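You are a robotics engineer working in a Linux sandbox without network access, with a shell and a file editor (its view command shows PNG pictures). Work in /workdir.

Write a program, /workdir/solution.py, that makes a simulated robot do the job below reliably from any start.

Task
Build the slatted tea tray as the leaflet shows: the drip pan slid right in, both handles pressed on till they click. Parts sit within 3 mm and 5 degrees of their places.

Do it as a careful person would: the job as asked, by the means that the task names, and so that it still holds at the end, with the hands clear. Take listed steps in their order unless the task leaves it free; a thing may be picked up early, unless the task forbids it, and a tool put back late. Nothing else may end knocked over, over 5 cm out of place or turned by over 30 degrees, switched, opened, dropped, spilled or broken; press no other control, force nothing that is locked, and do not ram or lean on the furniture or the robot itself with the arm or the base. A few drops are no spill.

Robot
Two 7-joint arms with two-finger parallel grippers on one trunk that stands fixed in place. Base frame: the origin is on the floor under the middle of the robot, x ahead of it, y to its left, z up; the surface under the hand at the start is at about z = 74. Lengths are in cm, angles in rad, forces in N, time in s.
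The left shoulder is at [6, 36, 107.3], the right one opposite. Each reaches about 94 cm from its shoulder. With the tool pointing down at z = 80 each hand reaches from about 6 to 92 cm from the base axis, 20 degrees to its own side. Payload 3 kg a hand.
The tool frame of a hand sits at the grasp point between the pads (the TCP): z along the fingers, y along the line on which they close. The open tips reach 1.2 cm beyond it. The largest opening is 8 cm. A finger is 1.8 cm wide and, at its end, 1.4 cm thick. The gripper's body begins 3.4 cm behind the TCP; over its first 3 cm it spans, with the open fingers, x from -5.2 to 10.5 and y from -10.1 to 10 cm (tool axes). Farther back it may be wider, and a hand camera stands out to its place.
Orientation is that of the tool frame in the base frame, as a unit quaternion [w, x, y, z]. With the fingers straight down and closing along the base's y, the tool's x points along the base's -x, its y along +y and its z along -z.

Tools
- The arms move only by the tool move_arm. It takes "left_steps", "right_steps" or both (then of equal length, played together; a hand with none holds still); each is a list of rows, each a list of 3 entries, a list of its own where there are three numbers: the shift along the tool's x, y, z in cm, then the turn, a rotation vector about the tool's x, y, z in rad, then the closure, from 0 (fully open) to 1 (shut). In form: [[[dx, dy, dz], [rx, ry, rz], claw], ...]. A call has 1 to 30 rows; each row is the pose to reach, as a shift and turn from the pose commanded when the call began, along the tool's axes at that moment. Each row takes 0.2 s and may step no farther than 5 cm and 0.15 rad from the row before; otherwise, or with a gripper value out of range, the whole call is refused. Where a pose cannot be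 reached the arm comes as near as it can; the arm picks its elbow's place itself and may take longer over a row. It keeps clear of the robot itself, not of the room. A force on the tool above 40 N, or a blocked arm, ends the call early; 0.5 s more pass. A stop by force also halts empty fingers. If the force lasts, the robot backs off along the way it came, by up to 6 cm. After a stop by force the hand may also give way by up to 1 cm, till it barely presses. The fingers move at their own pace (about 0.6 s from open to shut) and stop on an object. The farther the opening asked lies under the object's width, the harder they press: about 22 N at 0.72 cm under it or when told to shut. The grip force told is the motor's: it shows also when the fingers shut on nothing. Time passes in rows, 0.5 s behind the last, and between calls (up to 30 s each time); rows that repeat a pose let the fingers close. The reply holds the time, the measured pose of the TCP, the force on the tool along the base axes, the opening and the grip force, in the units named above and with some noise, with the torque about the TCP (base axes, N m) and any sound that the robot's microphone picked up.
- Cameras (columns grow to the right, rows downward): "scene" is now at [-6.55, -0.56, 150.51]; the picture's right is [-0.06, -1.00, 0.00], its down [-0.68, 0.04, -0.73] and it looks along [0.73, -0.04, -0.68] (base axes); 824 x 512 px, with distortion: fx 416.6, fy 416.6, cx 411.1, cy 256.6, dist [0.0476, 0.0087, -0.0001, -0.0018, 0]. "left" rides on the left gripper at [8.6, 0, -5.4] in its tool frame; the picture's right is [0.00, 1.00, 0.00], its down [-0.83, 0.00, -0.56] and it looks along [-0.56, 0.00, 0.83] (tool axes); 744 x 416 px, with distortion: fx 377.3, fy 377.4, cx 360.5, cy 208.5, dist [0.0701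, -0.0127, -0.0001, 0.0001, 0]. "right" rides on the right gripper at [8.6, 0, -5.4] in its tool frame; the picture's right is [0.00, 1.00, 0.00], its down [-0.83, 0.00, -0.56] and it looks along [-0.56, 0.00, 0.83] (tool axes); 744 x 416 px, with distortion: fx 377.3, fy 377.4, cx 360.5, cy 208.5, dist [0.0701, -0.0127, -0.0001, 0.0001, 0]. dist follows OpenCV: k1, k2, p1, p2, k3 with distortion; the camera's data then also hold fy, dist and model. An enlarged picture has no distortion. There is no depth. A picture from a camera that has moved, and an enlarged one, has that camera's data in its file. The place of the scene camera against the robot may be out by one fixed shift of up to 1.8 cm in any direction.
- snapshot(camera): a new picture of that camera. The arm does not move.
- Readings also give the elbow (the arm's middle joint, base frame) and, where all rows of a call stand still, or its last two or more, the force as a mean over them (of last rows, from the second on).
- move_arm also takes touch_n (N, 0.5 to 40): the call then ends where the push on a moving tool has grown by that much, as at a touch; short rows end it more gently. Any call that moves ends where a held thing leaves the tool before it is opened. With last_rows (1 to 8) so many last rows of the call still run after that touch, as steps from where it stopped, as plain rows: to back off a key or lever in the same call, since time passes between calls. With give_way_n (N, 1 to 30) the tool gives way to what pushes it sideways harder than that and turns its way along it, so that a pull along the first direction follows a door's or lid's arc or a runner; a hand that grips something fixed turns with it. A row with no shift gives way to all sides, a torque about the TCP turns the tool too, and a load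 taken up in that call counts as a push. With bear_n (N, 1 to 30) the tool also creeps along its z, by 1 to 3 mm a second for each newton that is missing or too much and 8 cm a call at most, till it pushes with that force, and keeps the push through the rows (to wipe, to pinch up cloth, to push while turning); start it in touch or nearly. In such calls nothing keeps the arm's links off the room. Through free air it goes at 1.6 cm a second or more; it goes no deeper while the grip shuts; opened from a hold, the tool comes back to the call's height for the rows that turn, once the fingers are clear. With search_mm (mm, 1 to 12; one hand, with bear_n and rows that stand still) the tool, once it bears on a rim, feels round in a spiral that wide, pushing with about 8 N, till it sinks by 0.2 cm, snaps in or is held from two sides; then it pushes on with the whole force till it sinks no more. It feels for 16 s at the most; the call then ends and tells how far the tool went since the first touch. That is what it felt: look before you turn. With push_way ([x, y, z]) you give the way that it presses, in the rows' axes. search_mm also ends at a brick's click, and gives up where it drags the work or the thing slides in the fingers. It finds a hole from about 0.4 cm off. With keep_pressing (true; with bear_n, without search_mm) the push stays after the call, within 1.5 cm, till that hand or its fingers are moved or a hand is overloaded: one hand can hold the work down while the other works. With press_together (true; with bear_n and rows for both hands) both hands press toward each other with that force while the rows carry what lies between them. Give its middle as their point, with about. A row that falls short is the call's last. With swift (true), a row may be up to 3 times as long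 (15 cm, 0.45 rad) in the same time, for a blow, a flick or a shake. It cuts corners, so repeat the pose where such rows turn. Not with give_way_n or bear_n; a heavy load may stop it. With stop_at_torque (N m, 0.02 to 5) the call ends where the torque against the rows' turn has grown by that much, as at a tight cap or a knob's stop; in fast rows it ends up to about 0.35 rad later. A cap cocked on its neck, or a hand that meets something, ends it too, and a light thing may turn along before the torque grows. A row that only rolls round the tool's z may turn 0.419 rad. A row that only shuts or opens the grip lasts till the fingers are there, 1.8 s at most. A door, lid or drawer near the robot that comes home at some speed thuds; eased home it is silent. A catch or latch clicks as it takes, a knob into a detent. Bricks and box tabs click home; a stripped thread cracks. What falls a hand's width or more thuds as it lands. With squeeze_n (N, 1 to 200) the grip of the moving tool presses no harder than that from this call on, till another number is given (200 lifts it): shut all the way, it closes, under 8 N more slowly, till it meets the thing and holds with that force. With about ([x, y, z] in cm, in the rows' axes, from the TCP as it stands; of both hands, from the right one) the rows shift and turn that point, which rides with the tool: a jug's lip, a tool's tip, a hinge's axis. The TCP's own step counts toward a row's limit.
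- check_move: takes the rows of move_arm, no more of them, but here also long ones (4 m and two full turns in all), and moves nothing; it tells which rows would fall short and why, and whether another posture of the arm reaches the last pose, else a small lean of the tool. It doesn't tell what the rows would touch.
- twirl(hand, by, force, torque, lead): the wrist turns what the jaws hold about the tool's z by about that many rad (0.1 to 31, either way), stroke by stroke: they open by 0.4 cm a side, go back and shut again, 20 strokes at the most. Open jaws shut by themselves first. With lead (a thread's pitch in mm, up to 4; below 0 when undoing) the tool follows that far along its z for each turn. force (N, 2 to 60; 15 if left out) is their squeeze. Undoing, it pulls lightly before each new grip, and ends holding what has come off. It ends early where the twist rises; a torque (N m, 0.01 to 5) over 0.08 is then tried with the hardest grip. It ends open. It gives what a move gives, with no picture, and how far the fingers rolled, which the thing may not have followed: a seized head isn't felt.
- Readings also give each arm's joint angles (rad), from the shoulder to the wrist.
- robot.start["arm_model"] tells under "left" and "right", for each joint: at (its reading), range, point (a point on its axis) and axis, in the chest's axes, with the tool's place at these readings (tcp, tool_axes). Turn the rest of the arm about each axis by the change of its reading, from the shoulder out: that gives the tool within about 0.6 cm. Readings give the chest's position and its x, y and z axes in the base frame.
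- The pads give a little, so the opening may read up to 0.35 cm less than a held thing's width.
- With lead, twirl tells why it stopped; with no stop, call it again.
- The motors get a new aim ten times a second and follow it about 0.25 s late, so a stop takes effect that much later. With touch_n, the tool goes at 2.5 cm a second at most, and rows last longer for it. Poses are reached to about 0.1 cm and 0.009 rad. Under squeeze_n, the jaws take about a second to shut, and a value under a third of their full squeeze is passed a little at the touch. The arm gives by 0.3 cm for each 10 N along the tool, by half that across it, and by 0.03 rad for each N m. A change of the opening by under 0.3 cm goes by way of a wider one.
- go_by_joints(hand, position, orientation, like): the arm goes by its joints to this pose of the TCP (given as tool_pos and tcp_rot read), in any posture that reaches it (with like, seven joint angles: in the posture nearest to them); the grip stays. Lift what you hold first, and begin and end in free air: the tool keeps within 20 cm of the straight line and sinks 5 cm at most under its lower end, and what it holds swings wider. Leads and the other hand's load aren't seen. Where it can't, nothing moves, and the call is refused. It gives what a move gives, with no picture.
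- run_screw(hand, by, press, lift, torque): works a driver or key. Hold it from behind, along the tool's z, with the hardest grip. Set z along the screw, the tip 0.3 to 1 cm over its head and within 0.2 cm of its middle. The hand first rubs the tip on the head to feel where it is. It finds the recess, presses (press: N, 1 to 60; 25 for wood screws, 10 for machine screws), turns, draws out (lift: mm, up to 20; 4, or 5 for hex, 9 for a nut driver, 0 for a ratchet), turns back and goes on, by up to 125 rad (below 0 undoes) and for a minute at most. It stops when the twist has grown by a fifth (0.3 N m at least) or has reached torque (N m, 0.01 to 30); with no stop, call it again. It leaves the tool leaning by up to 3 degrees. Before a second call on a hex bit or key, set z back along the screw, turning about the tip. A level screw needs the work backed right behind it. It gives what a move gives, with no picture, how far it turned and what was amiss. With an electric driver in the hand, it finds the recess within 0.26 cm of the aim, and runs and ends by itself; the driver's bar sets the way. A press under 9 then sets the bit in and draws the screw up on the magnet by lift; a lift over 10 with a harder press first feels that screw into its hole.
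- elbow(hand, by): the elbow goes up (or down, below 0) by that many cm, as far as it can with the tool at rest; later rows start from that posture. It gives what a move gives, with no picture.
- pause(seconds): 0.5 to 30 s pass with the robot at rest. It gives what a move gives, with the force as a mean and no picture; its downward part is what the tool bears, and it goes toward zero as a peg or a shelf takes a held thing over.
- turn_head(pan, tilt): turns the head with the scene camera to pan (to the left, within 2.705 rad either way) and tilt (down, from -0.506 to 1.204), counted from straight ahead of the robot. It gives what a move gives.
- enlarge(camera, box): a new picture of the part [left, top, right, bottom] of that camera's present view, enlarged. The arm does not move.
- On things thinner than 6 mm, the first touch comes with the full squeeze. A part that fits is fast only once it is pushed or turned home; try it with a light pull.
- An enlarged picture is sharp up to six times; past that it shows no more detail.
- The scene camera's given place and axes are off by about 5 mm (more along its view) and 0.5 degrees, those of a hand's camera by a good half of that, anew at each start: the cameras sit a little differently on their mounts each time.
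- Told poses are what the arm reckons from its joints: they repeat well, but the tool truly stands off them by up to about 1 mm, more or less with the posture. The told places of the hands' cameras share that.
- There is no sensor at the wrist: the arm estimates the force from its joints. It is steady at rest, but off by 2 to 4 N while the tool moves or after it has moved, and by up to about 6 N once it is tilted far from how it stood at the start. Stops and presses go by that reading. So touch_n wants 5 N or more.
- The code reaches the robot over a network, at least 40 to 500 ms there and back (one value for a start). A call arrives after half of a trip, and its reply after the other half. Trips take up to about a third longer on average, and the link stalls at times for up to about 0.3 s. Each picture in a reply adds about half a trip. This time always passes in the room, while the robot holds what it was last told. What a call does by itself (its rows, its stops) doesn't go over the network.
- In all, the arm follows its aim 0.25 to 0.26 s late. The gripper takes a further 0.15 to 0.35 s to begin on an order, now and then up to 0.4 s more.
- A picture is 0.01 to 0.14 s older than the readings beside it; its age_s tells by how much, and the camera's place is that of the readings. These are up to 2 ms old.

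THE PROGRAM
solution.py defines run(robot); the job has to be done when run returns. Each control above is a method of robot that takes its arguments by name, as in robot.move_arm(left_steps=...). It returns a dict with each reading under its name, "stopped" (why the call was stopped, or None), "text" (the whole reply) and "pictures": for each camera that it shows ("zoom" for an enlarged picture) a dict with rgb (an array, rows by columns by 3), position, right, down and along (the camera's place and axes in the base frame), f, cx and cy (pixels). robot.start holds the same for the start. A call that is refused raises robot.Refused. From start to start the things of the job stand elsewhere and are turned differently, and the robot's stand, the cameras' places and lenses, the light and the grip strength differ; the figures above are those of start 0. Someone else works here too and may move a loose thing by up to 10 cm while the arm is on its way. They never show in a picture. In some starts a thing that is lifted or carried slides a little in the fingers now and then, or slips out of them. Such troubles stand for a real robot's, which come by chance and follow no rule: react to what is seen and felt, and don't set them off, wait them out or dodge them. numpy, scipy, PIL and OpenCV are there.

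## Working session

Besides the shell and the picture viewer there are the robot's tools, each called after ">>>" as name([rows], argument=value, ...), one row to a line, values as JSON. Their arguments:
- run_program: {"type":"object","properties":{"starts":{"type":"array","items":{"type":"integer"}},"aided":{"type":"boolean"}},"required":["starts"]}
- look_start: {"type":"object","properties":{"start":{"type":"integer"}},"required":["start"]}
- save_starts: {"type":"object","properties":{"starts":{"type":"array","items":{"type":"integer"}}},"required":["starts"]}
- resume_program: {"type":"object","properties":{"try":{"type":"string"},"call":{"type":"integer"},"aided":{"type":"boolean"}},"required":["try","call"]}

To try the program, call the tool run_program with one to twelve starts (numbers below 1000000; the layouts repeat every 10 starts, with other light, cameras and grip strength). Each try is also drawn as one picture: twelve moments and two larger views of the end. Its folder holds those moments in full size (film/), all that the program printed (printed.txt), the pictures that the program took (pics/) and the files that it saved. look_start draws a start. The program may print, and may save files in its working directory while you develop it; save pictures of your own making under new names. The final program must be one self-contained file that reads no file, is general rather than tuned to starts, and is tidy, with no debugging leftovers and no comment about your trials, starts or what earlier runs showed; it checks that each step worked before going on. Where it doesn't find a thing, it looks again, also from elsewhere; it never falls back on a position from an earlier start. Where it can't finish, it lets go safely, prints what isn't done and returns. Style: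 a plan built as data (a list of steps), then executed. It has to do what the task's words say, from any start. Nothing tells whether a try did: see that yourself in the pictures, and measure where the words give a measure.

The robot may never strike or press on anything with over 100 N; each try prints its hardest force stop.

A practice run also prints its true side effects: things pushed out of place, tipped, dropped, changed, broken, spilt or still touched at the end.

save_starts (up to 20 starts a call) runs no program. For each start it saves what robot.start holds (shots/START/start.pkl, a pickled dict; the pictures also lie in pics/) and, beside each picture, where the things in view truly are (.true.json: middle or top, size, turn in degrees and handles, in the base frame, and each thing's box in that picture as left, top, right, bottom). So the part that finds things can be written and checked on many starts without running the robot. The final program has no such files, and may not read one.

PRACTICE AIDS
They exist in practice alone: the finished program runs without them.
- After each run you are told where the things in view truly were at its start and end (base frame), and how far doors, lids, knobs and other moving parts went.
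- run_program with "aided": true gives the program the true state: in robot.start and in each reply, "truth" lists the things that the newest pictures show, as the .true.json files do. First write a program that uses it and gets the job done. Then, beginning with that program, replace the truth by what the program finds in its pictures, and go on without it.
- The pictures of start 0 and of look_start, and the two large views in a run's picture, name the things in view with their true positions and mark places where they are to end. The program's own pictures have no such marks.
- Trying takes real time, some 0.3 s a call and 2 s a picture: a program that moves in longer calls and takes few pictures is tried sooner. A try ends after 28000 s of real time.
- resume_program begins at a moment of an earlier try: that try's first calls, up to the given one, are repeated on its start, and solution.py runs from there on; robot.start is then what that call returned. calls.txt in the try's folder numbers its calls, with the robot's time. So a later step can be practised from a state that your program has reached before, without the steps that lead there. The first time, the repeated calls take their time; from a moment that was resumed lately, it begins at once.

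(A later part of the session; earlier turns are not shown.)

```bash
cd /workdir && sed -n 1000,1470p solution.py
```

```text
                                 {0, -18, 18, slant / 2, -slant / 2}, (roll,))]


@dataclass
class Move:
    """One part carried from where it lies to a new place on the table."""
    part: Part
    goal: np.ndarray
    arm: Arm = None
    grip: Grip = None
    cost: float = np.inf


class Table:
    """What lies where, as last seen; vacated: parts as they lay when they had to be moved, never to be put back so."""

    def __init__(self, ground, top, leaflet, frame, fitted, loose, vacated):
        self.ground, self.top, self.leaflet = ground, top, ndimage.binary_dilation(leaflet, iterations=9)
        self.frame, self.fitted, self.loose, self.vacated = frame, fitted, loose, vacated
        self.front = np.median(ground.x[top.argmax(0), 0][top.any(0)])
        self.unknown = ground.other_wood([frame, *fitted, *loose]) & ndimage.binary_erosion(top, iterations=4)
        self.inland = ndimage.distance_transform_edt(top) * ground.STEP
        self._heights = {}

    def update(self, frame, fitted):
        """Take note of a part that has been fitted since the table was seen."""
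        self.frame, self.fitted, self._heights = frame, fitted, {}

    def heights(self, without=None):
        """A map of the z that a hand has to stay above, were that part not there."""
        if without not in self._heights:
            gone = [without, *(self.fitted if without is self.frame else ())]
            card = 2.5 * ndimage.distance_transform_edt(self.leaflet) * self.ground.STEP
            heights = self.ground.level + card - 40.0 * (self.ground.x < self.front - 0.7)
            for part in (part for part in [self.frame, *self.fitted, *self.loose] if part not in gone):
                for block in part.shape.boxes:
                    points = carry(part.pose, corners(block + [[-0.25, -0.25, 0], [0.25, 0.25, 0]]))
                    heights = np.maximum(heights, points[:, Z].max() * self.ground.cells(hull(points)))
            self._heights[without] = heights
        return self._heights[without]

    def clearance(self, points, without=None):
        return (points[..., Z] - self.ground.under(self.heights(without), points)).min(-1)

    def has_room(self, hands, opening, part=None):
        return self.clearance(carry(hands, hand_points(opening)), part) > 0.15

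    def usable(self, arm, part, grips):
        """The grips by which the arm can take the part as it lies, best first."""
        hands = ((grip, part.pose @ grip.taking) for grip in sorted(grips, key=lambda grip: grip.cost))
        return [grip for grip, hand in hands if arm.manages(hand) and self.has_room(hand, grip.opening, part)]

    def within_grasp(self, part, arms):
        return any(self.usable(arm, part, shifting_grips(part.kind, part.roll)) for arm in arms)

    def handy(self, arm, part, roll, goals):
        """At which of the goals the arm could grip the part for what comes next, if it lay about there so rolled."""
        handy = np.zeros(len(goals), bool)
        for grip in shifting_grips(part.kind, roll) if roll else FITTING_GRIPS[part.kind]:
            if not grip.cost:
                managed = arm.manages(goals @ grip.held, 2.2) & ~handy
                handy[managed] = np.all([self.has_room(rigid(x, y) @ goals[managed] @ grip.held, grip.opening, part)
                                         for x in (-0.5, 0.5) for y in (-0.5, 0.5)], axis=0)
        return handy

    def places(self, step, turn, x=None):
        """Poses all over the part of the table that the hands reach."""
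        x, y, yaw = np.mgrid[x or slice(55, 86, step), -52:30:step, 0:360:turn].reshape(3, -1)
        return stack_of(np.c_[x, y, np.full(len(x), self.ground.level), 0 * x, 0 * x, yaw])

    def over(self, low, high, step):
        """Points in a box over the table at which a stray part could be."""
        points = np.mgrid[tuple(slice(a, b, step) for a, b in zip(low, high))].reshape(3, -1).T
        return points[self.ground.under(self.top & ~self.leaflet, points)]

    def gaps(self, part, keep_free=False):
        """A map of how far the nearest other thing is."""
        taken = (self.heights(part) > self.ground.level) | self.unknown | keep_free
        return ndimage.distance_transform_edt(~taken) * self.ground.STEP

    def best_move(self, part, goals, costs, arms, grips):
        """The cheapest way to take the part to one of the goals with one grip."""
        best, order = Move(part, None), np.argsort(costs)
        goals, costs = goals[order], costs[order]
        for arm in arms:
            for grip in self.usable(arm, part, grips):
                hands = goals[costs + grip.cost < best.cost] @ grip.held
                body = carry(hands, corners(hand_boxes(0.0)[-1]))
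                managed = np.flatnonzero(arm.manages(hands, 1.2) & (self.clearance(body, part) > 0))
                batches = (managed[first:first + 300] for first in range(0, len(managed), 300))
                roomy = (k for batch in batches for k in batch[self.has_room(hands[batch], grip.opening, part)])
                for k in itertools.islice(roomy, 1):
                    best = Move(part, goals[k], arm, grip, costs[k] + grip.cost)
        return best

    def quarter_turn(self, part, arm):
        """A move that rolls a tipped part back till it falls onto its next face, and the part as it will then lie.

        The hand ends with its wrist on the inner side, which keeps the elbow in. With a bar it ends level, so beyond
        the table's front edge; a handle is held by its ends. Loose parts may have to make way.
        """
        after, grips = Part(part.kind, None, part.roll - 90), shifting_grips(part.kind, part.roll)
        if part.kind == "handle":
            short, grips, inland, sideways = 40.0 if after.roll else 10.0, grips[:1], (6.0, 16.0, 2.0), 0.8
        else:
            short, inland, sideways = 12.0, (3.0, 6.1, 0.5), -0.1
        places = self.places(2.0, 10.0, slice(self.front + inland[0], self.front + inland[1], inland[2]))
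        places = places[(np.abs(places[:, Y, 3] + 4.0) < 13.0) & (places[:, Y, Y] * arm.outer < -sideways)]
        points = carry(places, underside(after.shape.bounds, 1.5))
        gap = self.ground.under(self.gaps(part), points).min(1)
        lift = 0.12 + after.shape.bounds[1, Y] * np.sin(np.radians(short))
        rolling = rigid(z=lift, roll=short) @ after.shape.upright @ inv(part.shape.upright)
        costs = (0.6 * np.maximum(3.0 - gap, 0) + 4.0 * (gap < 1.0) + 0.05 * np.abs(places[:, Y, 3] + 4.0)
                 + 1.5 * np.maximum(self.front + 4.5 - places[:, X, 3], 0.0)
                 + 2.0 * ~self.handy(arm, part, after.roll, places))
        fits = ~self.ground.under(self.ground.cells(self.frame.outline(1.5)), points).any(1)
        move = self.best_move(part, places[fits] @ rolling, costs[fits], [arm], grips)
        return move, move.grip and after.at(move.goal @ inv(rolling))

    def pushes(self, part, arms, dice):
        """Ways to push the part toward open ground within reach, each with its cost.

        A way is an arm and the poses from which and to which its shut fingers go: behind the part, or behind the
        near wall of a hollow one.
        """
        middle, size = part.shape.body.mean(0), np.ptp(part.shape.body, axis=0)
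        body = underside(hand_boxes(0.0)[-1], 0.9)
        asides, pitches, yaws = np.transpose(list(itertools.product(
            (0.0, -0.33, 0.33, -0.42, 0.42), (0, -15, 26, 38, 48), range(0, 360, 15))))
        hollow = part.kind == "pan" or part is self.frame and len(self.fitted) < 2
        tips = 3.8 if part is self.frame else 0.5
        fixed = self.leaflet | self.ground.cells(self.frame.outline(-0.3)) & (part is not self.frame)
        for (axis, other), sign in itertools.product(((X, Y), (Y, X)), (1, -1)):
            way = sign * part.pose[:3, axis]
            poses = np.array([rigid(*(share * STROKE * way)) @ part.pose for share in (0.3, 0.6, 0.9)])
            swept = carry(poses, underside(part.shape.body, 1.0))
            if self.ground.under(self.inland, carry(poses[-1], [middle])) < 4.0:
                continue
            topples = part.kind == "handle" and not part.roll and axis == Y
            cost = (20.0 * self.ground.under(fixed, swept).mean() + 3.0 * topples
                    + 0.5 * max(0.0, 5.0 - self.ground.under(self.gaps(part), swept[-1]).min())
                    + 0.5 * max(0.0, 6.0 - max(arm.slack(poses[-1]) for arm in arms)))
            spots = np.zeros((len(yaws), 6))
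            spots[:, other] = middle[other] + asides * max(size[other], 2.7)
            spots[:, axis] = middle[axis] + sign * (size[axis] / 2 - 3.3 if hollow else -size[axis] / 2 - 2.0)
            spots[:, Z], spots[:, PITCH], spots[:, YAW] = tips + np.sin(np.radians(np.abs(pitches))), pitches, yaws
            starts = part.pose @ stack_of(spots) @ rigid(z=TIP)
            hands = np.array([rigid(*(share * STROKE * way)) @ starts for share in (0.0, 0.5, 1.0)])
            luck = dice.uniform(0.0, 1.0) + dice.uniform(0.0, 0.5, len(yaws))
            costs = cost + np.abs(asides) + np.abs(pitches) / 40 + luck
            for arm in arms:
                roomy = (k for k in sorted(np.flatnonzero(arm.manages(hands, 0.3).all(0)), key=lambda k: costs[k])
                         if self.has_room(hands[:, k], 0.0, part).all() and self.clearance(carry(starts[k], body)) > 0)
                for k in itertools.islice(roomy, 1):
                    yield costs[k], (arm, hands[0, k], hands[-1, k])

    def free_place(self, part, arms, keep_free=False, grips=None):
        """A move of the part to free ground, if possible where the first of the arms can grip it for fitting."""
        gaps, goals = self.gaps(part, keep_free), self.places(1.5, 15.0)
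        goals = goals[self.ground.under(np.minimum(gaps, self.inland), goals[:, :3, 3]) > 2.4]
        for known in (known for known in [part, *self.vacated] if known.kind == part.kind):
            goals = goals[(apart(goals, known.pose) > 2.0) | (turn_between(goals, known.pose) > 20.0)]
        points = carry(goals, underside(part.shape.bounds, 1.5))
        gap, edge = (self.ground.under(cells, points).min(1) for cells in (gaps, self.inland))
        fits = (gap > 1.2) & (edge > 1.0)
        goals, gap, edge = goals[fits], gap[fits], edge[fits]
        awkward = ~self.handy(arms[0], part, part.roll, goals)
        costs = (0.02 * apart(goals, part.pose) + 0.004 * turn_between(goals, part.pose) + by_the_door(goals)
                 + 0.6 * np.maximum(3.8 - gap, 0) + 0.3 * np.maximum(4.0 - edge, 0)
                 + awkward * (5.0 + 0.2 * np.maximum(5.0 - arms[0].slack(goals), 0)))
        return self.best_move(part, goals, costs, arms, grips or shifting_grips(part.kind, part.roll))

    def frame_site(self, arms, grips, room, costs_at):
        """Where the frame should stand: its move there, and the loose parts that it would meet or hem in.

        room: boxes in the frame's axes that have to be free; costs_at(poses, strict) rates each
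        pose for the work that is to be done there.
        """
        marks = np.zeros(self.top.shape, int)
        for bit, part in enumerate(self.loose):
            marks |= self.ground.cells(part.outline()) * (1 << bit)
        sound = ndimage.binary_erosion(self.top, iterations=8) & ~self.leaflet
        pan = sum(1 << bit for bit, part in enumerate(self.loose) if part.kind == "pan")
        movable = [part for part in self.loose if self.within_grasp(part, arms)]
        tolls = [1.5 if part in movable else 20.0 for part in self.loose]

        def rate(poses, strict):
            costs = costs_at(poses, strict)
            poses, costs = poses[np.isfinite(costs)], costs[np.isfinite(costs)]
            grown = 0.8 * strict * np.array([[-1, -1, 0], [1, 1, 0]])
            under = [carry(poses, underside(block + grown, 1.2)) for block in room]
            met = [np.bitwise_or.reduce(self.ground.under(marks, points), axis=1) for points in under]
            costs = costs + np.where(self.ground.under(sound, under[0]).all(1) & (met[0] & pan == 0), 0, np.inf)
            met = np.bitwise_or.reduce(met) & ~pan
            blockers = met[:, None] >> np.arange(len(self.loose)) & 1
            return poses, costs + blockers @ tolls, blockers

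        _, staying, blockers = rate(self.frame.pose[None], False)
        move = Move(self.frame, self.frame.pose, cost=min(staying, default=np.inf))
        if grips and move.cost > FRAME_TOLL:
            poses, costs, in_the_way = rate(self.places(1.5, 10.0), True)
            costs += FRAME_TOLL + 0.01 * apart(poses, self.frame.pose) + 0.002 * turn_between(poses, self.frame.pose)
            other = self.best_move(self.frame, poses, costs, arms[:1], grips)
            if other.cost < move.cost:
                move, blockers = other, in_the_way[(poses == other.goal).all((1, 2))]
        blockers = [part for row in blockers[:1] for part, met in zip(self.loose, row) if met]
        if move.grip and not blockers:
            after = copy.copy(self)
            after.update(Part("frame", raised(move.goal, 0.5)), [])
            blockers = [part for part in movable if not after.within_grasp(part, arms)]
        return move, blockers


def by_the_door(hands):
    """A cost for work far to the right, where the forearm comes close to the door post."""
    return 0.15 * np.maximum(-38.0 - hands[..., Y, 3], 0.0)


# ---------------------------------------------------------------- the job

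FRAME_ROOM = box(-11.3, 11.3, -8.7, 8.7, 0, 0)
FINGER_ROOM = box(-13.6, 13.6, -13.0, 11.0, 0, 0)
PAN_ROOM = box(-9.4, 9.4, -28.5, -8.0, 0, 0)
DOOR_MARGIN = 13.7      # how far the hands keep from the table's right end
ATTEMPTS = 14


@dataclass(eq=False)
class Step:
    name: str
    kind: str
    seat: np.ndarray        # the part's place, in the frame's axes
    method: object


class Job:
    def __init__(self, robot, plan):
        self.link, self.plan, self.done = Link(robot), plan, []
        self.right, self.left = Arm(self.link, "right", Arm.ELBOW_IN), Arm(self.link, "left", Arm.ELBOW_OUT)
        self.arms = [self.right, self.left]
        self.level, self.scene_shift = 74.0, None
        self.frame = self.table = self.top = self.leaflet = self.zoom = None
        self.load = self.doubted = self.checked = None
        self.tipped = []        # parts of which a hand's camera has shown the face that they lie on
        self.vacated = []
        self.stroke = 2.3       # across a leaning slat; each time the other way
        self.dice = np.random.default_rng(0)

    @property
    def pending(self):
        return [step for step in self.plan if step not in self.done]

    @property
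    def fitted(self):
        return [Part(step.kind, self.frame.pose @ step.seat) for step in self.done]

    def travel(self, arm, goal):
        for other in self.arms:
            if other is not arm:
                other.rest(self.level + TRAVEL_HEIGHT)
        arm.travel(goal, self.level + TRAVEL_HEIGHT)

    # -- looking

    def scene(self, pan=-0.13):
        """The whole table, seen by the head camera with the arms out of the way."""
        for arm in self.arms:
            arm.rest(self.level + TRAVEL_HEIGHT)
        if self.zoom is None:
            self.link.call("turn_head", pan=pan, tilt=0.72)
            wide = View(self.link.call("snapshot", camera="scene")["pictures"]["scene"])
            spots = wide.pixels(corners(box(50, 104, -62, 38, self.level, self.level)))
            self.zoom = np.r_[spots.min(0).clip(0), np.minimum(spots.max(0), wide.size - 1)].astype(int).tolist()
        picture = self.link.call("enlarge", camera="scene", box=self.zoom)["pictures"]["zoom"]
        return Ground(View(picture, shift=self.scene_shift or (0.0, 0.0, 0.0)), self.level)

    def viewpoint(self, arm, target, twist, distance):
        """A pose from which the arm's camera looks at the target."""
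        yaw = arm.bearing(target) - arm.outer * twist
        aim = rigid(*target[:3, 3], yaw=yaw) @ rigid(8.6 - 0.56 * distance, 0, 0.83 * distance - 5.4)
        return arm.within_reach(aim, 2.5)

    def look_at(self, arm, target, twist, distance):
        self.travel(arm, self.viewpoint(arm, target, twist, distance))
        return arm.look()

    def find_frame(self, ground):
        """The frame as the head camera shows it, or else as the hand cameras do from high up."""
        elsewhere = (Ground(self.look_at(arm, rigid(78.0, 18.0 * arm.outer, self.level), 0.0, 42.0), self.level)
                     for arm in self.arms)
        for ground in itertools.chain([ground], elsewhere):
            fits = [either_way(ground.view, Part("frame", pose), 3.0, rise=2.5) for pose in guess_frame(ground)]
            for frame, like in sorted(fits, key=lambda fit: -fit[1].score):
                if like.fit > 0.55:
                    return frame.at(at_height(frame.pose, self.level))
        raise Trouble("the frame is not to be seen")

    def get_bearings(self):
        """Find the frame, and learn from it the table's height and how the cameras sit."""
        ground, arm = self.scene(), self.right
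        rough = self.find_frame(ground)
        views = [self.look_at(arm, raised(rough.pose, 3.0), 0.0, 30.0)]
        frame, like = either_way(views[0], rough, 4.0, rise=1.0)
        if like.fit < 0.5:
            raise Trouble("the frame is no longer where it was")
        self.level = self.touch_frame(frame.at(at_height(frame.pose, self.level)))
        arm.set_opening(WIDEST)
        across = wrap(2 * (arm.twist(frame.pose) + 90.0)) / 2
        views += [self.look_at(arm, raised(frame.pose, 3.0), twist, 25.0) for twist in (-80.0, across, 80.0, 160.0)]
        frame = slot_side([ground.view, *views], frame)
        self.frame = frame = self.learn_mount(arm, views, frame.at(at_height(frame.pose, self.level)))
        self.learn_mount(self.left, [self.look_at(self.left, raised(frame.pose, 3.0), twist, 28.0)
                                     for twist in (-70.0, 0.0, 70.0)], frame)
        ground = self.scene()
        rough, like = fit_lying(ground.view, frame, 4.0, turn=3.0, rise=3.0)
        shifted = rigid(*(frame.pose - rough.pose)[:3, 3]) @ ground.view.pose
        if like.fit < 0.55 or np.linalg.norm(frame.pose - rough.pose) > 4.0:
            raise Trouble("the head camera and the hand camera do not agree")
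        values = adjust([ground.view], frame.shape, lambda view, v: inv(rigid(*v) @ shifted) @ frame.pose,
                        [1.5, 1.0, 1.5], reaches=(5, 4, 3, 2, 2))
        self.scene_shift = tuple(values + (shifted - ground.view.told)[:3, 3])

    @staticmethod
    def learn_mount(arm, views, frame):
        mount, frame = calibrate(views, frame)
        for view in views:
            view.pose = view.told @ mount
        likes = [likeness(view, frame.shape, frame.pose) for view in views]
        if any(like.count > 200 and like.edges < 0.55 for like in likes):
            raise Trouble(f"the {arm.side} camera's views of the frame do not agree")
        arm.mount = mount
        return frame

    def touch_frame(self, frame):
        """The table's height, felt with the fingertips on the nearest wall of the frame."""
        arm = self.right
        spots = [frame.pose @ rigid(x, y, WALL_TOP + TIP, yaw=yaw) for x in (-6.0, 0.0, 6.0) for y in (-7.4, 7.4)
                 for yaw in (0, 180)]
        spots += [frame.pose @ rigid(x, y, WALL_TOP + TIP, yaw=yaw) for x in (-9.9, 9.9) for y in (-6.6, 6.6)
                  for yaw in (90, 270)]
        spot = max(spots, key=lambda pose: min(arm.slack(pose), 4.0) - 0.01 * abs(arm.twist(pose)))
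        height = self.tap(spot, 6.0, 1.0) if arm.manages(spot) else spot[Z, 3]
        if height is None:
            raise Trouble("the fingertips did not meet the frame")
        return height - TIP - WALL_TOP

    def tap(self, spot, force, depth):
        """Bring the shut fingertips down on a spot; gives the TCP's height where they met that force, if they did."""
        arm = self.right
        arm.set_opening(0.0)
        self.travel(arm, raised(spot, 1.6))
        height = arm.pose[Z, 3] if arm.feel(raised(spot, -depth), pace=0.15, touch_n=force) else None
        arm.move(raised(spot, 3.0))
        return height

    def locate_frame(self, view, within, extra=()):
        blockers = [*extra, *(part.solid() for part in self.fitted)]
        frame, like = fit_lying(view, self.frame, within, blockers, turn=3.0 * within)
        if like.edges < 0.55:
            raise Trouble("the frame is not where it was")
        self.frame = frame

    def survey(self):
        """See afresh where the frame and the loose parts lie."""
        ground = self.scene()
        try:
            self.locate_frame(ground.view, 1.5)
        except Trouble:
            pose = self.find_frame(ground).pose
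            self.frame = Part("frame", pose @ rigid(yaw=180 * (turn_between(pose, self.frame.pose) > 90)))
            self.locate_frame(ground.view, 2.0)
        loose = find_loose(ground, collections.Counter(step.kind for step in self.pending), [self.frame, *self.fitted])
        loose = [next((known for known in self.tipped if known.resembles(part, 2.5)), part) for part in loose
                 if not (self.doubted and self.doubted.resembles(part, 1.5))]
        self.tipped, self.doubted = [part for part in loose if part in self.tipped], None
        if self.top is None:
            self.top, self.leaflet = ground.top_and_leaflet([self.frame, *loose])
            self.right.door = self.left.door = ground.y[self.top].min() + DOOR_MARGIN
        self.table = Table(ground, self.top, self.leaflet, self.frame, self.fitted, loose, self.vacated)

    def missing(self):
        """The kinds of the parts that are neither fitted nor seen on the table."""
        return collections.Counter(s.kind for s in self.pending) - collections.Counter(p.kind for p in self.table.loose)

    # -- picking up and putting down

    def pick(self, arm, part, grip):
        """Take the part after a last look at it."""
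        self.approach(arm, part, grip)
        self.doubted = part
        others = [other.solid() for other in [self.frame, *self.fitted] if part.kind != "frame"]
        seen, like = any_side_up(arm.look(), part, others)
        self.tipped = [known for known in self.tipped if known is not part]
        glossy = like.edges > 0.65 and like.outline > 0.15      # a reflection takes the colour out of a face
        if like.fit < (0.5 if part.kind == "frame" or seen.roll else 0.6) and not glossy:
            raise Trouble(f"the {part.kind} is no longer where it was")
        turn = turn_between(seen.pose, part.pose)
        if turn > 90 and seen.shape.period == 180:
            seen, turn = seen.at(seen.pose @ rigid(yaw=180)), 180 - turn
        if seen.roll != part.roll or turn > 90:
            self.tipped, self.doubted = [seen, *self.tipped], None
            raise Trouble(f"the {part.kind} lies on another face than it seemed to")
        self.grasp(arm, seen, grip)
        self.load = Move(part, seen.pose, arm, grip)

    def approach(self, arm, part, grip):
        arm.set_opening(grip.opening)
        self.travel(arm, arm.within_reach(raised(part.pose @ grip.taking, 7.5)))

    def grasp(self, arm, part, grip, doubt=0.0):
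        goal = part.pose @ grip.taking
        arm.move(raised(goal, 2.6))
        arm.move(goal, pace=0.6, touch_n=10.0)
        arm.shut_on(grip.width, doubt)
        self.load = self.doubted = None

    def convey(self, arm, part, grip, goal):
        """Carry the held part to the goal, no higher than it takes to pass over what lies on the way."""
        start, end = arm.aim, goal @ grip.held
        rise = (end - start)[Z, 3]
        points = np.r_[hand_points(2.0), carry(inv(grip.held), underside(
            part.shape.bounds + [[-0.5, -0.5, 0], [0.5, 0.5, 0]], 0.9))]
        middle, routes = inv(grip.held) @ rigid(*part.shape.bounds.mean(0)), []
        for bow, pivot in itertools.product((0.0, 4.0, 8.0, 12.0), (middle, np.eye(4))):
            way = np.array([start, *arm.line(start, raised(end, -rise), 2.0, pivot, bow)])
            lifts = ndimage.maximum_filter1d(1.2 - self.table.clearance(carry(way, points), part), 3).clip(min(rise, 0))
            lifts[-1] = max(lifts[-1], rise)
            routes.append((lifts.max() + 0.4 * bow, way, lifts))
        _, way, lifts = min(routes, key=lambda route: route[0])
        rows = np.arange(len(way))
        way = [raised(pose, lift) for pose, lift in zip(way, (lifts - 2.0 * np.abs(rows[:, None] - rows)).max(1))]
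        arm.arrive(end, arm.play(arm.line(start, way[0], 1.2) + way[1:] + arm.line(way[-1], end, 1.2)))

    def put_down(self, move, drop=1.0):
        """Carry the held part to its place, lower it by drop, and draw the fingers off it."""
        arm, goal = move.arm, move.goal @ move.grip.held
        self.convey(arm, move.part, move.grip, raised(move.goal, drop))
        arm.feel(goal, pace=0.3, touch_n=10.0)
        arm.open(move.grip.opening)

    def shift(self, move):
        print(f"moving the {move.part.kind} with the {move.arm.side} hand")
        self.pick(move.arm, move.part, move.grip)
        self.put_down(move)
        self.vacated.append(move.part)
        if move.part.kind == "frame":
            self.frame = Part("frame", move.goal)
        elif move.part.roll:
            self.tipped.append(move.part.at(move.goal))
        self.survey()

    def set_upright(self, move, after):
        if blockers := [part for part in self.table.loose if part is not move.part and after.overlaps(part, 0.6)]:
            return self.set_aside(blockers, self.table.ground.cells(after.outline(1.5)))
        print(f"rolling the {move.part.kind} back")
        arm = move.arm
        self.pick(arm, move.part, move.grip)
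        if after.kind == "handle":
            self.put_down(move, 3.0)
        else:
            self.convey(arm, move.part, move.grip, raised(after.pose, 11.0))
            self.put_down(move, 11.0)
        self.tipped += [after] * (after.roll > 0)
        arm.move(raised(arm.aim @ rigid(z=4.0), -0.8), pace=0.6)
        arm.travel(arm.ready, arm.ready[Z, 3])
        self.survey()

    def let_go(self):
        """Put what is held on the table, or else lower it where it is, and lift the hands clear."""
        for arm in self.arms:
            if arm.held_width and self.load:
```

```bash
cd /workdir && sed -n 1470,1910p solution.py
```

```text
            if arm.held_width and self.load:
                back, self.load = self.load, None
                bulky = back.part.kind in ("frame", "pan")
                fresh = back if bulky else self.table.free_place(back.part, [arm], grips=[back.grip])
                with contextlib.suppress(Trouble):
                    self.put_down(fresh if fresh.grip else back)
                if arm.held_width:
                    arm.feel(at_height(arm.aim, self.level + 2.0), touch_n=8.0)
            if not arm.resting:
                arm.open(min(arm.width + 0.8, WIDEST))
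                arm.feel(arm.aim @ rigid(z=4.0), pace=1.0)

    def push(self, parts):
        """Push one of the parts, which no grip can take as they lie, with the fingertips; or else the frame off it."""
        ways = [way for part in parts for way in self.table.pushes(part, self.arms, self.dice)]
        if not ways and any(part.overlaps(self.frame, 10.0) for part in parts):
            parts, ways = [self.frame], list(self.table.pushes(self.table.frame, self.arms, self.dice))
        if not ways:
            raise Trouble(f"the {parts[0].kind} cannot be moved from where it lies")
        _, (arm, start, end) = min(ways, key=lambda way: way[0])
        print(f"pushing the {parts[0].kind} with the {arm.side} hand")
        arm.set_opening(0.0)
        self.travel(arm, arm.within_reach(raised(start, 4.0)))
        arm.feel(start, pace=0.3, touch_n=6.0)
        arm.feel(at_height(end, arm.aim[Z, 3]), pace=0.6, touch_n=15.0)
        arm.feel(rigid(*(0.08 * (start - end)[:3, 3])) @ arm.aim @ rigid(z=2.5), pace=1.0)
        self.survey()

    def set_aside(self, parts, keep_free=False):
        """Take whichever of the parts is easiest to move to free ground."""
        move = min((self.table.free_place(part, self.arms, keep_free) for part in parts), key=lambda move: move.cost)
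        if move.grip:
            self.shift(move)
        else:
            self.push(parts)

    def fetch(self, kind):
        """A part of this kind that lies upright and handy for the right hand, and the grips for it."""
        for _ in range(8):
            parts = sorted((part for part in self.table.loose if part.kind == kind),
                           key=lambda part: apart(part.pose, self.frame.pose))
            if not parts:
                raise Trouble(f"no {kind} is to be seen")
            for part in (part for part in parts if not part.roll):
                if grips := self.table.usable(self.right, part, FITTING_GRIPS[kind]):
                    return part, grips
            turns = [self.table.quarter_turn(part, self.right) for part in parts if part.roll]
            if turns := [(move, after) for move, after in turns if move.grip]:
                self.set_upright(*min(turns, key=lambda turn: turn[0].cost))
            else:
                self.set_aside(parts)
        raise Trouble(f"no {kind} could be brought within reach")

    def stand_frame(self, room, costs_at):
        """Bring the frame to where the next work on it can be done, and clear its room."""
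        for _ in range(8):
            grips = {0: BACK_WALL + FRONT_WALL, 1: BACK_WALL + PINCHES}.get(len(self.done), [])
            move, blockers = self.table.frame_site(self.arms, grips, room, costs_at)
            if blockers:
                outlines = (hull(carry(move.goal, corners(block))) for block in room)
                self.set_aside(blockers, np.any([self.table.ground.cells(o) for o in outlines], axis=0))
            elif move.grip:
                self.shift(move)
            elif np.isfinite(move.cost):
                return self.recheck()
            else:
                self.push([self.table.frame])
        raise Trouble("the frame could not be brought to its place")

    def sliding_costs(self, poses, strict):
        arm, slack = self.right, 2.5 if strict else 1.2
        pans = [part for part in self.table.loose if part.kind == "pan"]
        grips = [grip for pan in pans for grip in self.table.usable(arm, pan, FITTING_GRIPS["pan"])] or PANEL_GRIPS
        ends = np.array([poses @ PAN_START, poses @ PAN_SEAT])
        fine = np.any([arm.manages(ends @ grip.held, slack).all(0) for grip in grips], axis=0)
        fine &= self.table.ground.under(self.top, (poses @ PAN_START @ rigid(y=3.0))[:, :3, 3])
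        return np.where(fine, by_the_door(poses @ PAN_START), np.inf)

    def laying_costs(self, poses, strict):
        seats = np.array([poses @ step.seat @ rigid(z=2.0) for step in self.plan if step.kind != "pan"])
        slack = self.right.slack(seats).min(0)
        between_hands = 0.3 * np.maximum(poses[:, Y, 3] + 21.0, 0.0)
        knob_too_far = 0.5 * np.maximum(1.5 - self.right.slack(poses @ rigid(y=-14.0, z=2.5)), 0.0)
        costs = by_the_door(seats).max(0) + between_hands + knob_too_far + 0.15 * np.maximum(5.0 - slack, 0.0)
        leeway = np.maximum(*(self.right.leeway(seats @ rigid(yaw=yaw)) for yaw in (0, 180))).min(0)
        return np.where(np.minimum(slack, leeway - 2.0) > (2.5 if strict else 1.2), costs, np.inf)

    # -- fitting

    def bring(self, step, above):
        """Fetch the step's part and hold it at the pose above (in its seat's axes).

        Gives its seat, turned the way that the part is held, and the hand's pose in the part's axes.
        """
        arm = self.right
        part, grips = self.fetch(step.kind)
        ways = [(grip, step.seat @ rigid(yaw=yaw)) for grip in grips
                for yaw in (0, 180) if yaw == 0 or part.kind != "pan"]
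        ways = [(grip, seat) for grip, seat in ways if arm.manages(self.frame.pose @ seat @ above @ grip.held)]
        if not ways:
            raise Trouble(f"the {part.kind} cannot be turned the way that it has to go in")

        def effort(grip, seat):
            taking, fitting = (arm.twist(pose @ grip.held) for pose in (part.pose, self.frame.pose @ seat))
            return grip.cost + 0.003 * abs(taking - 30) + 0.006 * abs(fitting - 20)

        grip, seat = min(ways, key=lambda way: effort(*way))
        self.pick(arm, part, grip)
        self.table.loose.remove(part)
        # A part that is taken with a leaning hand rides up on its lower edge as the fingers square it.
        held = at_height(grip.held, arm.pose[Z, 3] - self.level - abs(arm.pose[Z, Y]) * grip.width / 2)
        if part.kind != "pan" and held[X, X] < 0:
            seat, held = seat @ rigid(yaw=180), rigid(yaw=180) @ held
        goal = self.frame.pose @ seat @ above @ held
        self.convey(arm, part, grip, goal @ rigid(0.8, 0.0, 1.0) @ inv(grip.held))
        views = [arm.look()]
        arm.move(goal)
        views.append(arm.look())
        slide, merit = fit_held(views, part.shape, arm.pose @ inv(held),
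                                part.shape.bounds[1, Z] + TIP - held[Z, 3] - 0.2)
        if merit < 0.6 or (np.abs(slide[[X, Z, PITCH]]) > (1.1, 0.35, 2.5)).any():
            raise Trouble(f"the {part.kind} has slid in the fingers")
        if part.kind != "pan":
            pose = refine(views[-1], part.shape, arm.pose @ inv(held) @ rigid(*slide[:Z], yaw=slide[YAW]),
                          {X: 0.1, Y: 0.1, YAW: 0.3}, reaches=(5, 3, 2))
            self.locate_frame(views[-1], 0.8, [(pose, part.shape.boxes)])
            held = inv(pose) @ arm.pose
        return self.frame.pose @ seat, held

    def slide_in(self, step):
        arm = self.right
        for pan in [part for part in self.table.loose if part.kind == "pan" and part.overlaps(self.frame)]:
            x, y, _, _, _, yaw = numbers(inv(self.frame.pose @ step.seat) @ pan.pose)
            if abs(x) < 1.0 and abs(yaw) < 10.0 and y > -4.0:
                return self.push_home(-y) if self.done else self.pinch_home()
            if abs(x) < 4.0 and abs(yaw) < 30.0 and y < 0.0:
                self.draw_out(pan, y + 17.5)
        self.fetch("pan")
        self.stand_frame([FRAME_ROOM, PAN_ROOM], self.sliding_costs)
        self.view_slot(1.0)
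        seat, held = self.bring(step, rigid(y=-16.0, z=1.5))
        self.load = None

        def at(y, z):
            return seat @ rigid(y=y, z=z) @ held

        arm.move(at(-15.2, -0.1), at(-13.2, 0.4), at(-12.0, 0.15), pace=0.3, touch_n=12.0)
        arm.move(at(-3.6, 0.1), pace=0.6, touch_n=12.0)
        arm.open(2.6)
        self.pinch_home()

    def draw_out(self, pan, way):
        """Pull a pan that has stuck in the slot straight back."""
        arm = self.right
        for grip in self.table.usable(arm, pan, PANEL_GRIPS)[:1]:
            self.pick(arm, pan, grip)
            self.load = None
            arm.feel(rigid(*(-way * pan.pose[:3, Y])) @ raised(arm.aim, 0.5), pace=0.6, touch_n=15.0)
            arm.open(grip.opening)
            self.survey()

    def view_slot(self, within):
        view = self.look_at(self.right, self.frame.pose @ rigid(y=-4.0, z=3.0), 0.0, 24.0)
        self.locate_frame(view, within)
        return view

    def pinch_home(self):
        """Squeeze the pan's front against the frame's wall, which takes it right in."""
        arm = self.right
        self.view_slot(2.0)
        pinch = max((self.frame.pose @ grip.held for grip in PINCHES),
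                    key=lambda pose: min(arm.slack(pose), 4.0) - 0.02 * abs(arm.twist(pose)))
        wide = rigid(*(-1.9 * self.frame.pose[:3, Y])) @ pinch
        arm.set_opening(WIDEST)
        self.travel(arm, raised(wide, 4.5))
        arm.move(wide, pinch, pace=0.6, touch_n=12.0)
        arm.shut_on(2.4)
        arm.open(4.2)

    def push_home(self, out):
        """The bearers leave no room for a pinch, so push on the pan's knob till the frame gives way."""
        arm = self.right
        start, end = (self.frame.pose @ rigid(y=y, z=1.3 + TIP, yaw=90) for y in (-13.0 - out, -11.7))
        arm.set_opening(0.0)
        self.travel(arm, raised(start, 7.0))
        arm.move(raised(start, 2.5), pace=1.5)
        arm.move(start, pace=0.5, touch_n=8.0)
        arm.feel(end, pace=0.3, touch_n=12.0)
        arm.move(start, pace=0.6)

    def lower_in(self, step):
        """A bearer goes in by one corner first, which finds the pocket's end and side for it."""
        arm = self.right
        self.stand_frame([FRAME_ROOM, FINGER_ROOM], self.laying_costs)
        seat, held = self.bring(step, rigid(x=-4.0, z=7.0))
        rim, side = WALL_TOP - POCKET_FLOOR, np.sign(arm.outward(seat) @ seat[:3, Y])

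        def at(x, y, z, roll, pitch):
            corner = tilted((-9.69, -0.65 * side, 0), roll=roll * side, pitch=pitch)
            return seat @ rigid(x, y * side, rim + z) @ corner @ held

        arm.move(at(0.2, 0.25, 4.4, 0, 0), at(0.2, 0.25, 1.6, 15, -2.5), at(0.2, 0.25, 0.5, 15, -2.5), pace=1.0)
        arm.move(at(0.2, 0.25, -0.28, 15, -2.5), at(-0.16, 0.25, -0.28, 15, -2.5), at(-0.16, 0.25, -0.28, 15, 0),
                 at(-0.16, -0.15, -0.32, 15, 0), at(-0.16, -0.22, -0.4, 0, 0), pace=0.15)
        arm.feel(at(-0.14, -0.2, -rim - 0.1, 0, 0), pace=0.3, touch_n=8.0)
        arm.open(2.2)

    def lay_in(self, step):
        """A slat is held by its very top, so that the fingers can open once it is felt to be in its notches."""
        arm = self.right
        self.stand_frame([FRAME_ROOM, FINGER_ROOM], self.laying_costs)
        seat, held = self.bring(step, rigid(x=-1.0, z=5.5))
        inward = np.sign((self.frame.pose - seat)[:3, 3] @ seat[:3, Y])
        clear = SLAT_HEIGHT + 0.08 + TIP - held[Z, 3]

        def at(x, y, z, pitch=0.0):
            return seat @ rigid(x, y * inward, z) @ tilted((-6.7, 0, 0), pitch=pitch) @ held

        arm.move(at(0.28, 0, 3.6, -3.5), at(0.28, 0, 2.1, -3.5), pace=1.0)
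        arm.move(at(0.28, 0, 1.2, -3.5), at(-0.14, 0, 1.2, -3.5), at(-0.14, 0, 1.05), pace=0.15)
        for y in (0.0, 0.16, -0.16, 0.0, 0.3, -0.3):
            arm.move(at(-0.06, y, 1.05), pace=0.15)
            arm.feel(at(-0.06, y, 0.3), pace=0.12, touch_n=6.0)
            if (arm.pose - at(0, 0, 0.56))[Z, 3] < 0:
                arm.move(at(-0.06, y, clear), pace=0.15)
                return arm.open(1.65)
            arm.move(at(-0.06, y, 1.05), pace=0.3)
        raise Trouble("it does not go into its notches")

    def press_on(self, step):
        """A handle is felt onto its dowels and pressed till it clicks."""
        arm = self.right
        self.stand_frame([FRAME_ROOM, FINGER_ROOM], self.laying_costs)
        seat, held = self.bring(step, rigid(x=-1.0, z=4.5))
        arm.move(raised(seat, 2.5) @ held, raised(seat, 1.4) @ held, pace=0.6)
        snaps = self.link.snaps
        arm.play([arm.aim], bear_n=20.0, search_mm=4.0)
        if self.link.snaps == snaps and np.linalg.norm((arm.pose - seat @ held)[:3, 3]) > 0.45:
            raise Trouble("it has missed its dowels")
        arm.open(2.6)

    def over(self, place, z, x=0.0):
        """The right hand's pose with its fingertips at that point over a place."""
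        hands = (place @ rigid(x, 0.0, z + TIP, yaw=yaw) for yaw in (0, 180))
        return min(hands, key=lambda hand: abs(self.right.twist(hand) - 30))

    def press(self, step, x=0.0):
        self.tap(self.over(self.frame.pose @ step.seat, HANDLE_HEIGHT, x), 22.0, 1.2)

    def click_home(self, step):
        """Press with the fingertips on handles that sit in place, till each of them has been heard to hold."""
        handles = [other for other in (step, *self.done) if other.kind == "handle"]
        for handle, x in itertools.product(handles, (0.0, -1.5, 1.5)):
            if self.link.snaps - self.link.pops < len(handles):
                self.press(handle, x)
        if self.link.snaps - self.link.pops < len(handles):
            raise Trouble("it has not clicked home")

    def offset(self, view, step):
        """How far a view shows the step's part from its seat, and how well it shows it."""
        seat, shape = self.frame.pose @ step.seat, SHAPES[step.kind]
        others = [part.solid() for part in [self.frame, *self.fitted] if not np.allclose(part.pose, seat)]
        # A pan that stands out by the thickness of its front has an edge just where that of a seated one would be.
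        outs, play = ((0.0, 1.3), {Y: 0.2, Z: 0.02}) if step.kind == "pan" else ((0.0,), {Y: 0.1, Z: 0.2})
        poses = [refine(view, shape, seat @ rigid(y=-out), {X: 0.2, **play, PITCH: 1.0, YAW: 0.7}, others)
                 for out in outs]
        fits = [(numbers(inv(seat) @ pose), likeness(view, shape, pose, others)) for pose in poses]
        return max(fits, key=lambda fit: fit[1].fit)

    def sits(self, step):
        """Whether a picture, taken from the side, shows the step's part in its seat."""
        arm, seat = self.right, self.frame.pose @ step.seat
        side = np.sign((self.frame.pose - seat)[:3, 3] @ seat[:3, Y]) * (-1 if step.kind == "pan" else 1)
        along = arm.aim if apart(arm.aim, seat) < 3.0 and not arm.resting else self.over(seat, 0.0)
        twist = arm.twist(along)
        if along is arm.aim:
            arm.move(raised(arm.aim, 4.0))
        arm.set_opening(WIDEST)
        view = self.look_at(arm, seat @ rigid(y=7.0 * side, z=1.0), twist, 22.0)
        self.locate_frame(view, 1.0, [(seat, SHAPES[step.kind].boxes)])
        off, like = self.offset(view, step)
        limits = 0.27, 0.16 if step.kind == "pan" else 0.27, 0.27, 2.5, 2.5, 2.5
        return max(like.edges, like.fit) > 0.62 and (np.abs(off) < limits).all()

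    def confirm(self, steps):
        for step in steps:
            if not self.sits(step):
                self.done.remove(step)
                raise Trouble(f"the {step.name} has come out of its place")

    def recheck(self):
        """If the frame has been moved or meddled with since the last step, see that all is still in place in it."""
        pose = self.frame.pose
        if self.checked is None or apart(pose, self.checked) > 2.0 or turn_between(pose, self.checked) > 6.0:
            self.confirm(self.done)
            self.checked = self.frame.pose

    def tick_off(self, step):
        self.click_home(step)
        self.done.append(step)
        if self.checked is not None or len(self.done) == 1:
            self.checked = self.frame.pose
        self.table.update(self.frame, self.fitted)

    # -- parts that have gone astray

    def pan_in_slot(self):
        view = self.view_slot(2.0)
        others = [part.solid() for part in [self.frame, *self.fitted]]
        fits = [fit_lying(view, Part("pan", self.frame.pose @ rigid(y=-out) @ PAN_SEAT), 1.6, others)
                for out in (0.0, 3.0, 6.0, 9.0)]
        pan, like = max(fits, key=lambda fit: fit[1].score)
        return [pan] if like.score > 0.6 else []

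    def hunt(self, kind):
        """Look from several sides where the head camera shows unexplained wood, and where it cannot see."""
        table, colour, known = self.table, SHAPES[kind].colour, [self.frame, *self.fitted, *self.table.loose]
        scene = Clues(table.ground.view, colour, known, self.level)
        spots = table.over((*Ground.LOW, self.level + 1.0), (*Ground.HIGH, self.level + 7.5), 0.6)
        spots = spots[scene.at(spots) > 0.8]
        places = [self.frame.pose[:3, 3] + (x, 0.0, 3.0) for x in (0.0, 12.0)]
        if len(spots) > 30:
            places.insert(0, spots[np.argmax(spatial.KDTree(spots).query_ball_point(spots, 6.0, return_length=True))])
        for place in places:
            arm = self.left if place[Y] > 8.0 else self.right
            arm.set_opening(WIDEST)
            views = [self.look_at(arm, rigid(*place), twist, 26.0) for twist in (-75.0, 0.0, 75.0, 150.0)]
            clues = [scene, *(Clues(view, colour, known, self.level) for view in views)]
            spots = table.over((*place[:2] - 15.0, self.level + 0.6), (*place[:2] + 15.0, self.level + 11.0), 0.5)
            stray, merit = find_stray(clues, kind, spots)
            if merit > 0.3:
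                ways = [stray.pose @ rigid(yaw=yaw) for yaw in ((0, 180) if kind == "pan" else (0,))]
                return stray.at(max(ways, key=lambda pose: sum(likeness(v, stray.shape, pose).edges for v in views)))
        return None

    def skim(self, slat, in_notches=False):
        """Pinch what stands proud of the frame of a slat that has sunk into it.

        One that leans a little in its notches is stood up by that and drops in. One that leans too far to be pinched
        is rolled with a stroke across it. Any other is laid on the table.
        """
        arm = self.right
        hand = self.over(rigid(*slat.pose[:2, 3], self.level, yaw=heading(slat.pose)), WALL_TOP + 0.08)
        arm.set_opening(3.8)
        self.travel(arm, raised(hand, 2.5))
        arm.feel(hand, pace=0.3, touch_n=8.0)
        arm.open(0.0)
        if arm.width < 0.9:
            self.stroke = -self.stroke
            arm.feel(hand @ rigid(y=self.stroke), pace=0.15, touch_n=20.0)
        elif in_notches and arm.width < 1.36:
            arm.open(arm.width + 0.45)
        else:
            arm.held_width, held = arm.width, inv(slat.pose) @ hand
            arm.move(raised(hand, 2.5), pace=0.5)
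            self.load = Move(slat.at(raised(slat.pose, 2.5)), slat.pose, arm, Grip(held, held, 1.6, 2.8, 0.0))
            self.let_go()

    def settle(self, step):
        """Help a part that is all but in place."""
        if step.kind == "handle":
            self.press(step)
        else:
            self.skim(Part(step.kind, self.frame.pose @ step.seat), in_notches=True)
        if not self.sits(step):
            raise Trouble(f"the {step.name} does not settle")
        self.tick_off(step)

    def take_up(self, stray):
        """Lay a stray part in the open."""
        print(f"taking up the stray {stray.kind}")
        lacking, on_frame = self.missing()[stray.kind], stray.overlaps(self.frame)
        grips = stray_grips(stray, (0.3, 0.65, 1.0) if on_frame else (0.3, 0.65), self.dice)
        move = self.table.free_place(stray, self.arms, grips=grips)
        _, _, z, _, pitch, _ = numbers(inv(self.frame.pose) @ stray.pose)
        if on_frame:
            self.checked = None
        # The dark slats leave the fingers no room beside a pale one.
        cramped = stray.kind == "pale slat" or stray.kind == "dark slat" and not move.grip
        if cramped and on_frame and POCKET_FLOOR < z < WALL_TOP - 0.5 and abs(pitch) < 8.0:
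            self.skim(stray)
        elif move.grip:
            self.approach(move.arm, stray, move.grip)
            self.grasp(move.arm, stray, move.grip, doubt=0.7)
            self.put_down(move)
            self.tipped += [stray.at(move.goal)] * (stray.roll > 0)
        else:
            self.push([stray])
        self.survey()
        if self.missing()[stray.kind] >= lacking:
            raise Trouble(f"the stray {stray.kind} does not lie in the open yet")

    def retrieve(self, kind):
        """Go after a part that the head camera does not make out."""
        if kind == "pan" and (pans := self.pan_in_slot()):
            self.table.loose += pans
        elif stray := self.hunt(kind):
            for step in (step for step in self.pending if step.kind == kind and kind not in ("pan", "bearer")):
                off = numbers(inv(self.frame.pose @ step.seat) @ stray.pose)
                off[YAW], between_walls = wrap(2 * off[YAW]) / 2, "slat" in kind and off[Z] < 0.7
                if not stray.roll and (np.abs(off) < (1.2 if between_walls else 0.5, 0.45, 1.1, 1, 6, 5)).all():
                    return self.settle(step)
            self.take_up(stray)

    def take_stock(self):
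        """With the hands free, see where everything lies, and go after the parts that are missing."""
        self.let_go()
        if self.scene_shift is None:
            self.get_bearings()
        self.survey()
        while self.pending and self.pending[0].kind in self.missing() and self.sits(self.pending[0]):
            self.tick_off(self.pending[0])
        for kind in SHAPES:
            for _ in range(self.missing()[kind]):
                if kind in self.missing():
                    self.retrieve(kind)

    def execute(self):
        """Work through the plan. After a trouble, take stock and go on with the first step that is not done."""
        troubles, afresh = collections.Counter(), True
        while self.pending and troubles[step := self.pending[0]] < ATTEMPTS:
            try:
                if afresh:
                    self.take_stock()
                if step in self.pending:
                    step.method(self, step)
                    if not self.sits(step):
                        raise Trouble("it does not sit in its place")
                    self.tick_off(step)
                if not self.pending:
                    self.confirm(other for other in self.plan if other.kind == "pan")
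                afresh = False
            except Trouble as trouble:
                print(f"{step.name}: {trouble}")
                troubles[step] += 1
                afresh = True

    def finish(self):
        """Leave the hands clear, and tell what is not done."""
        with contextlib.suppress(Trouble):
            self.let_go()
```

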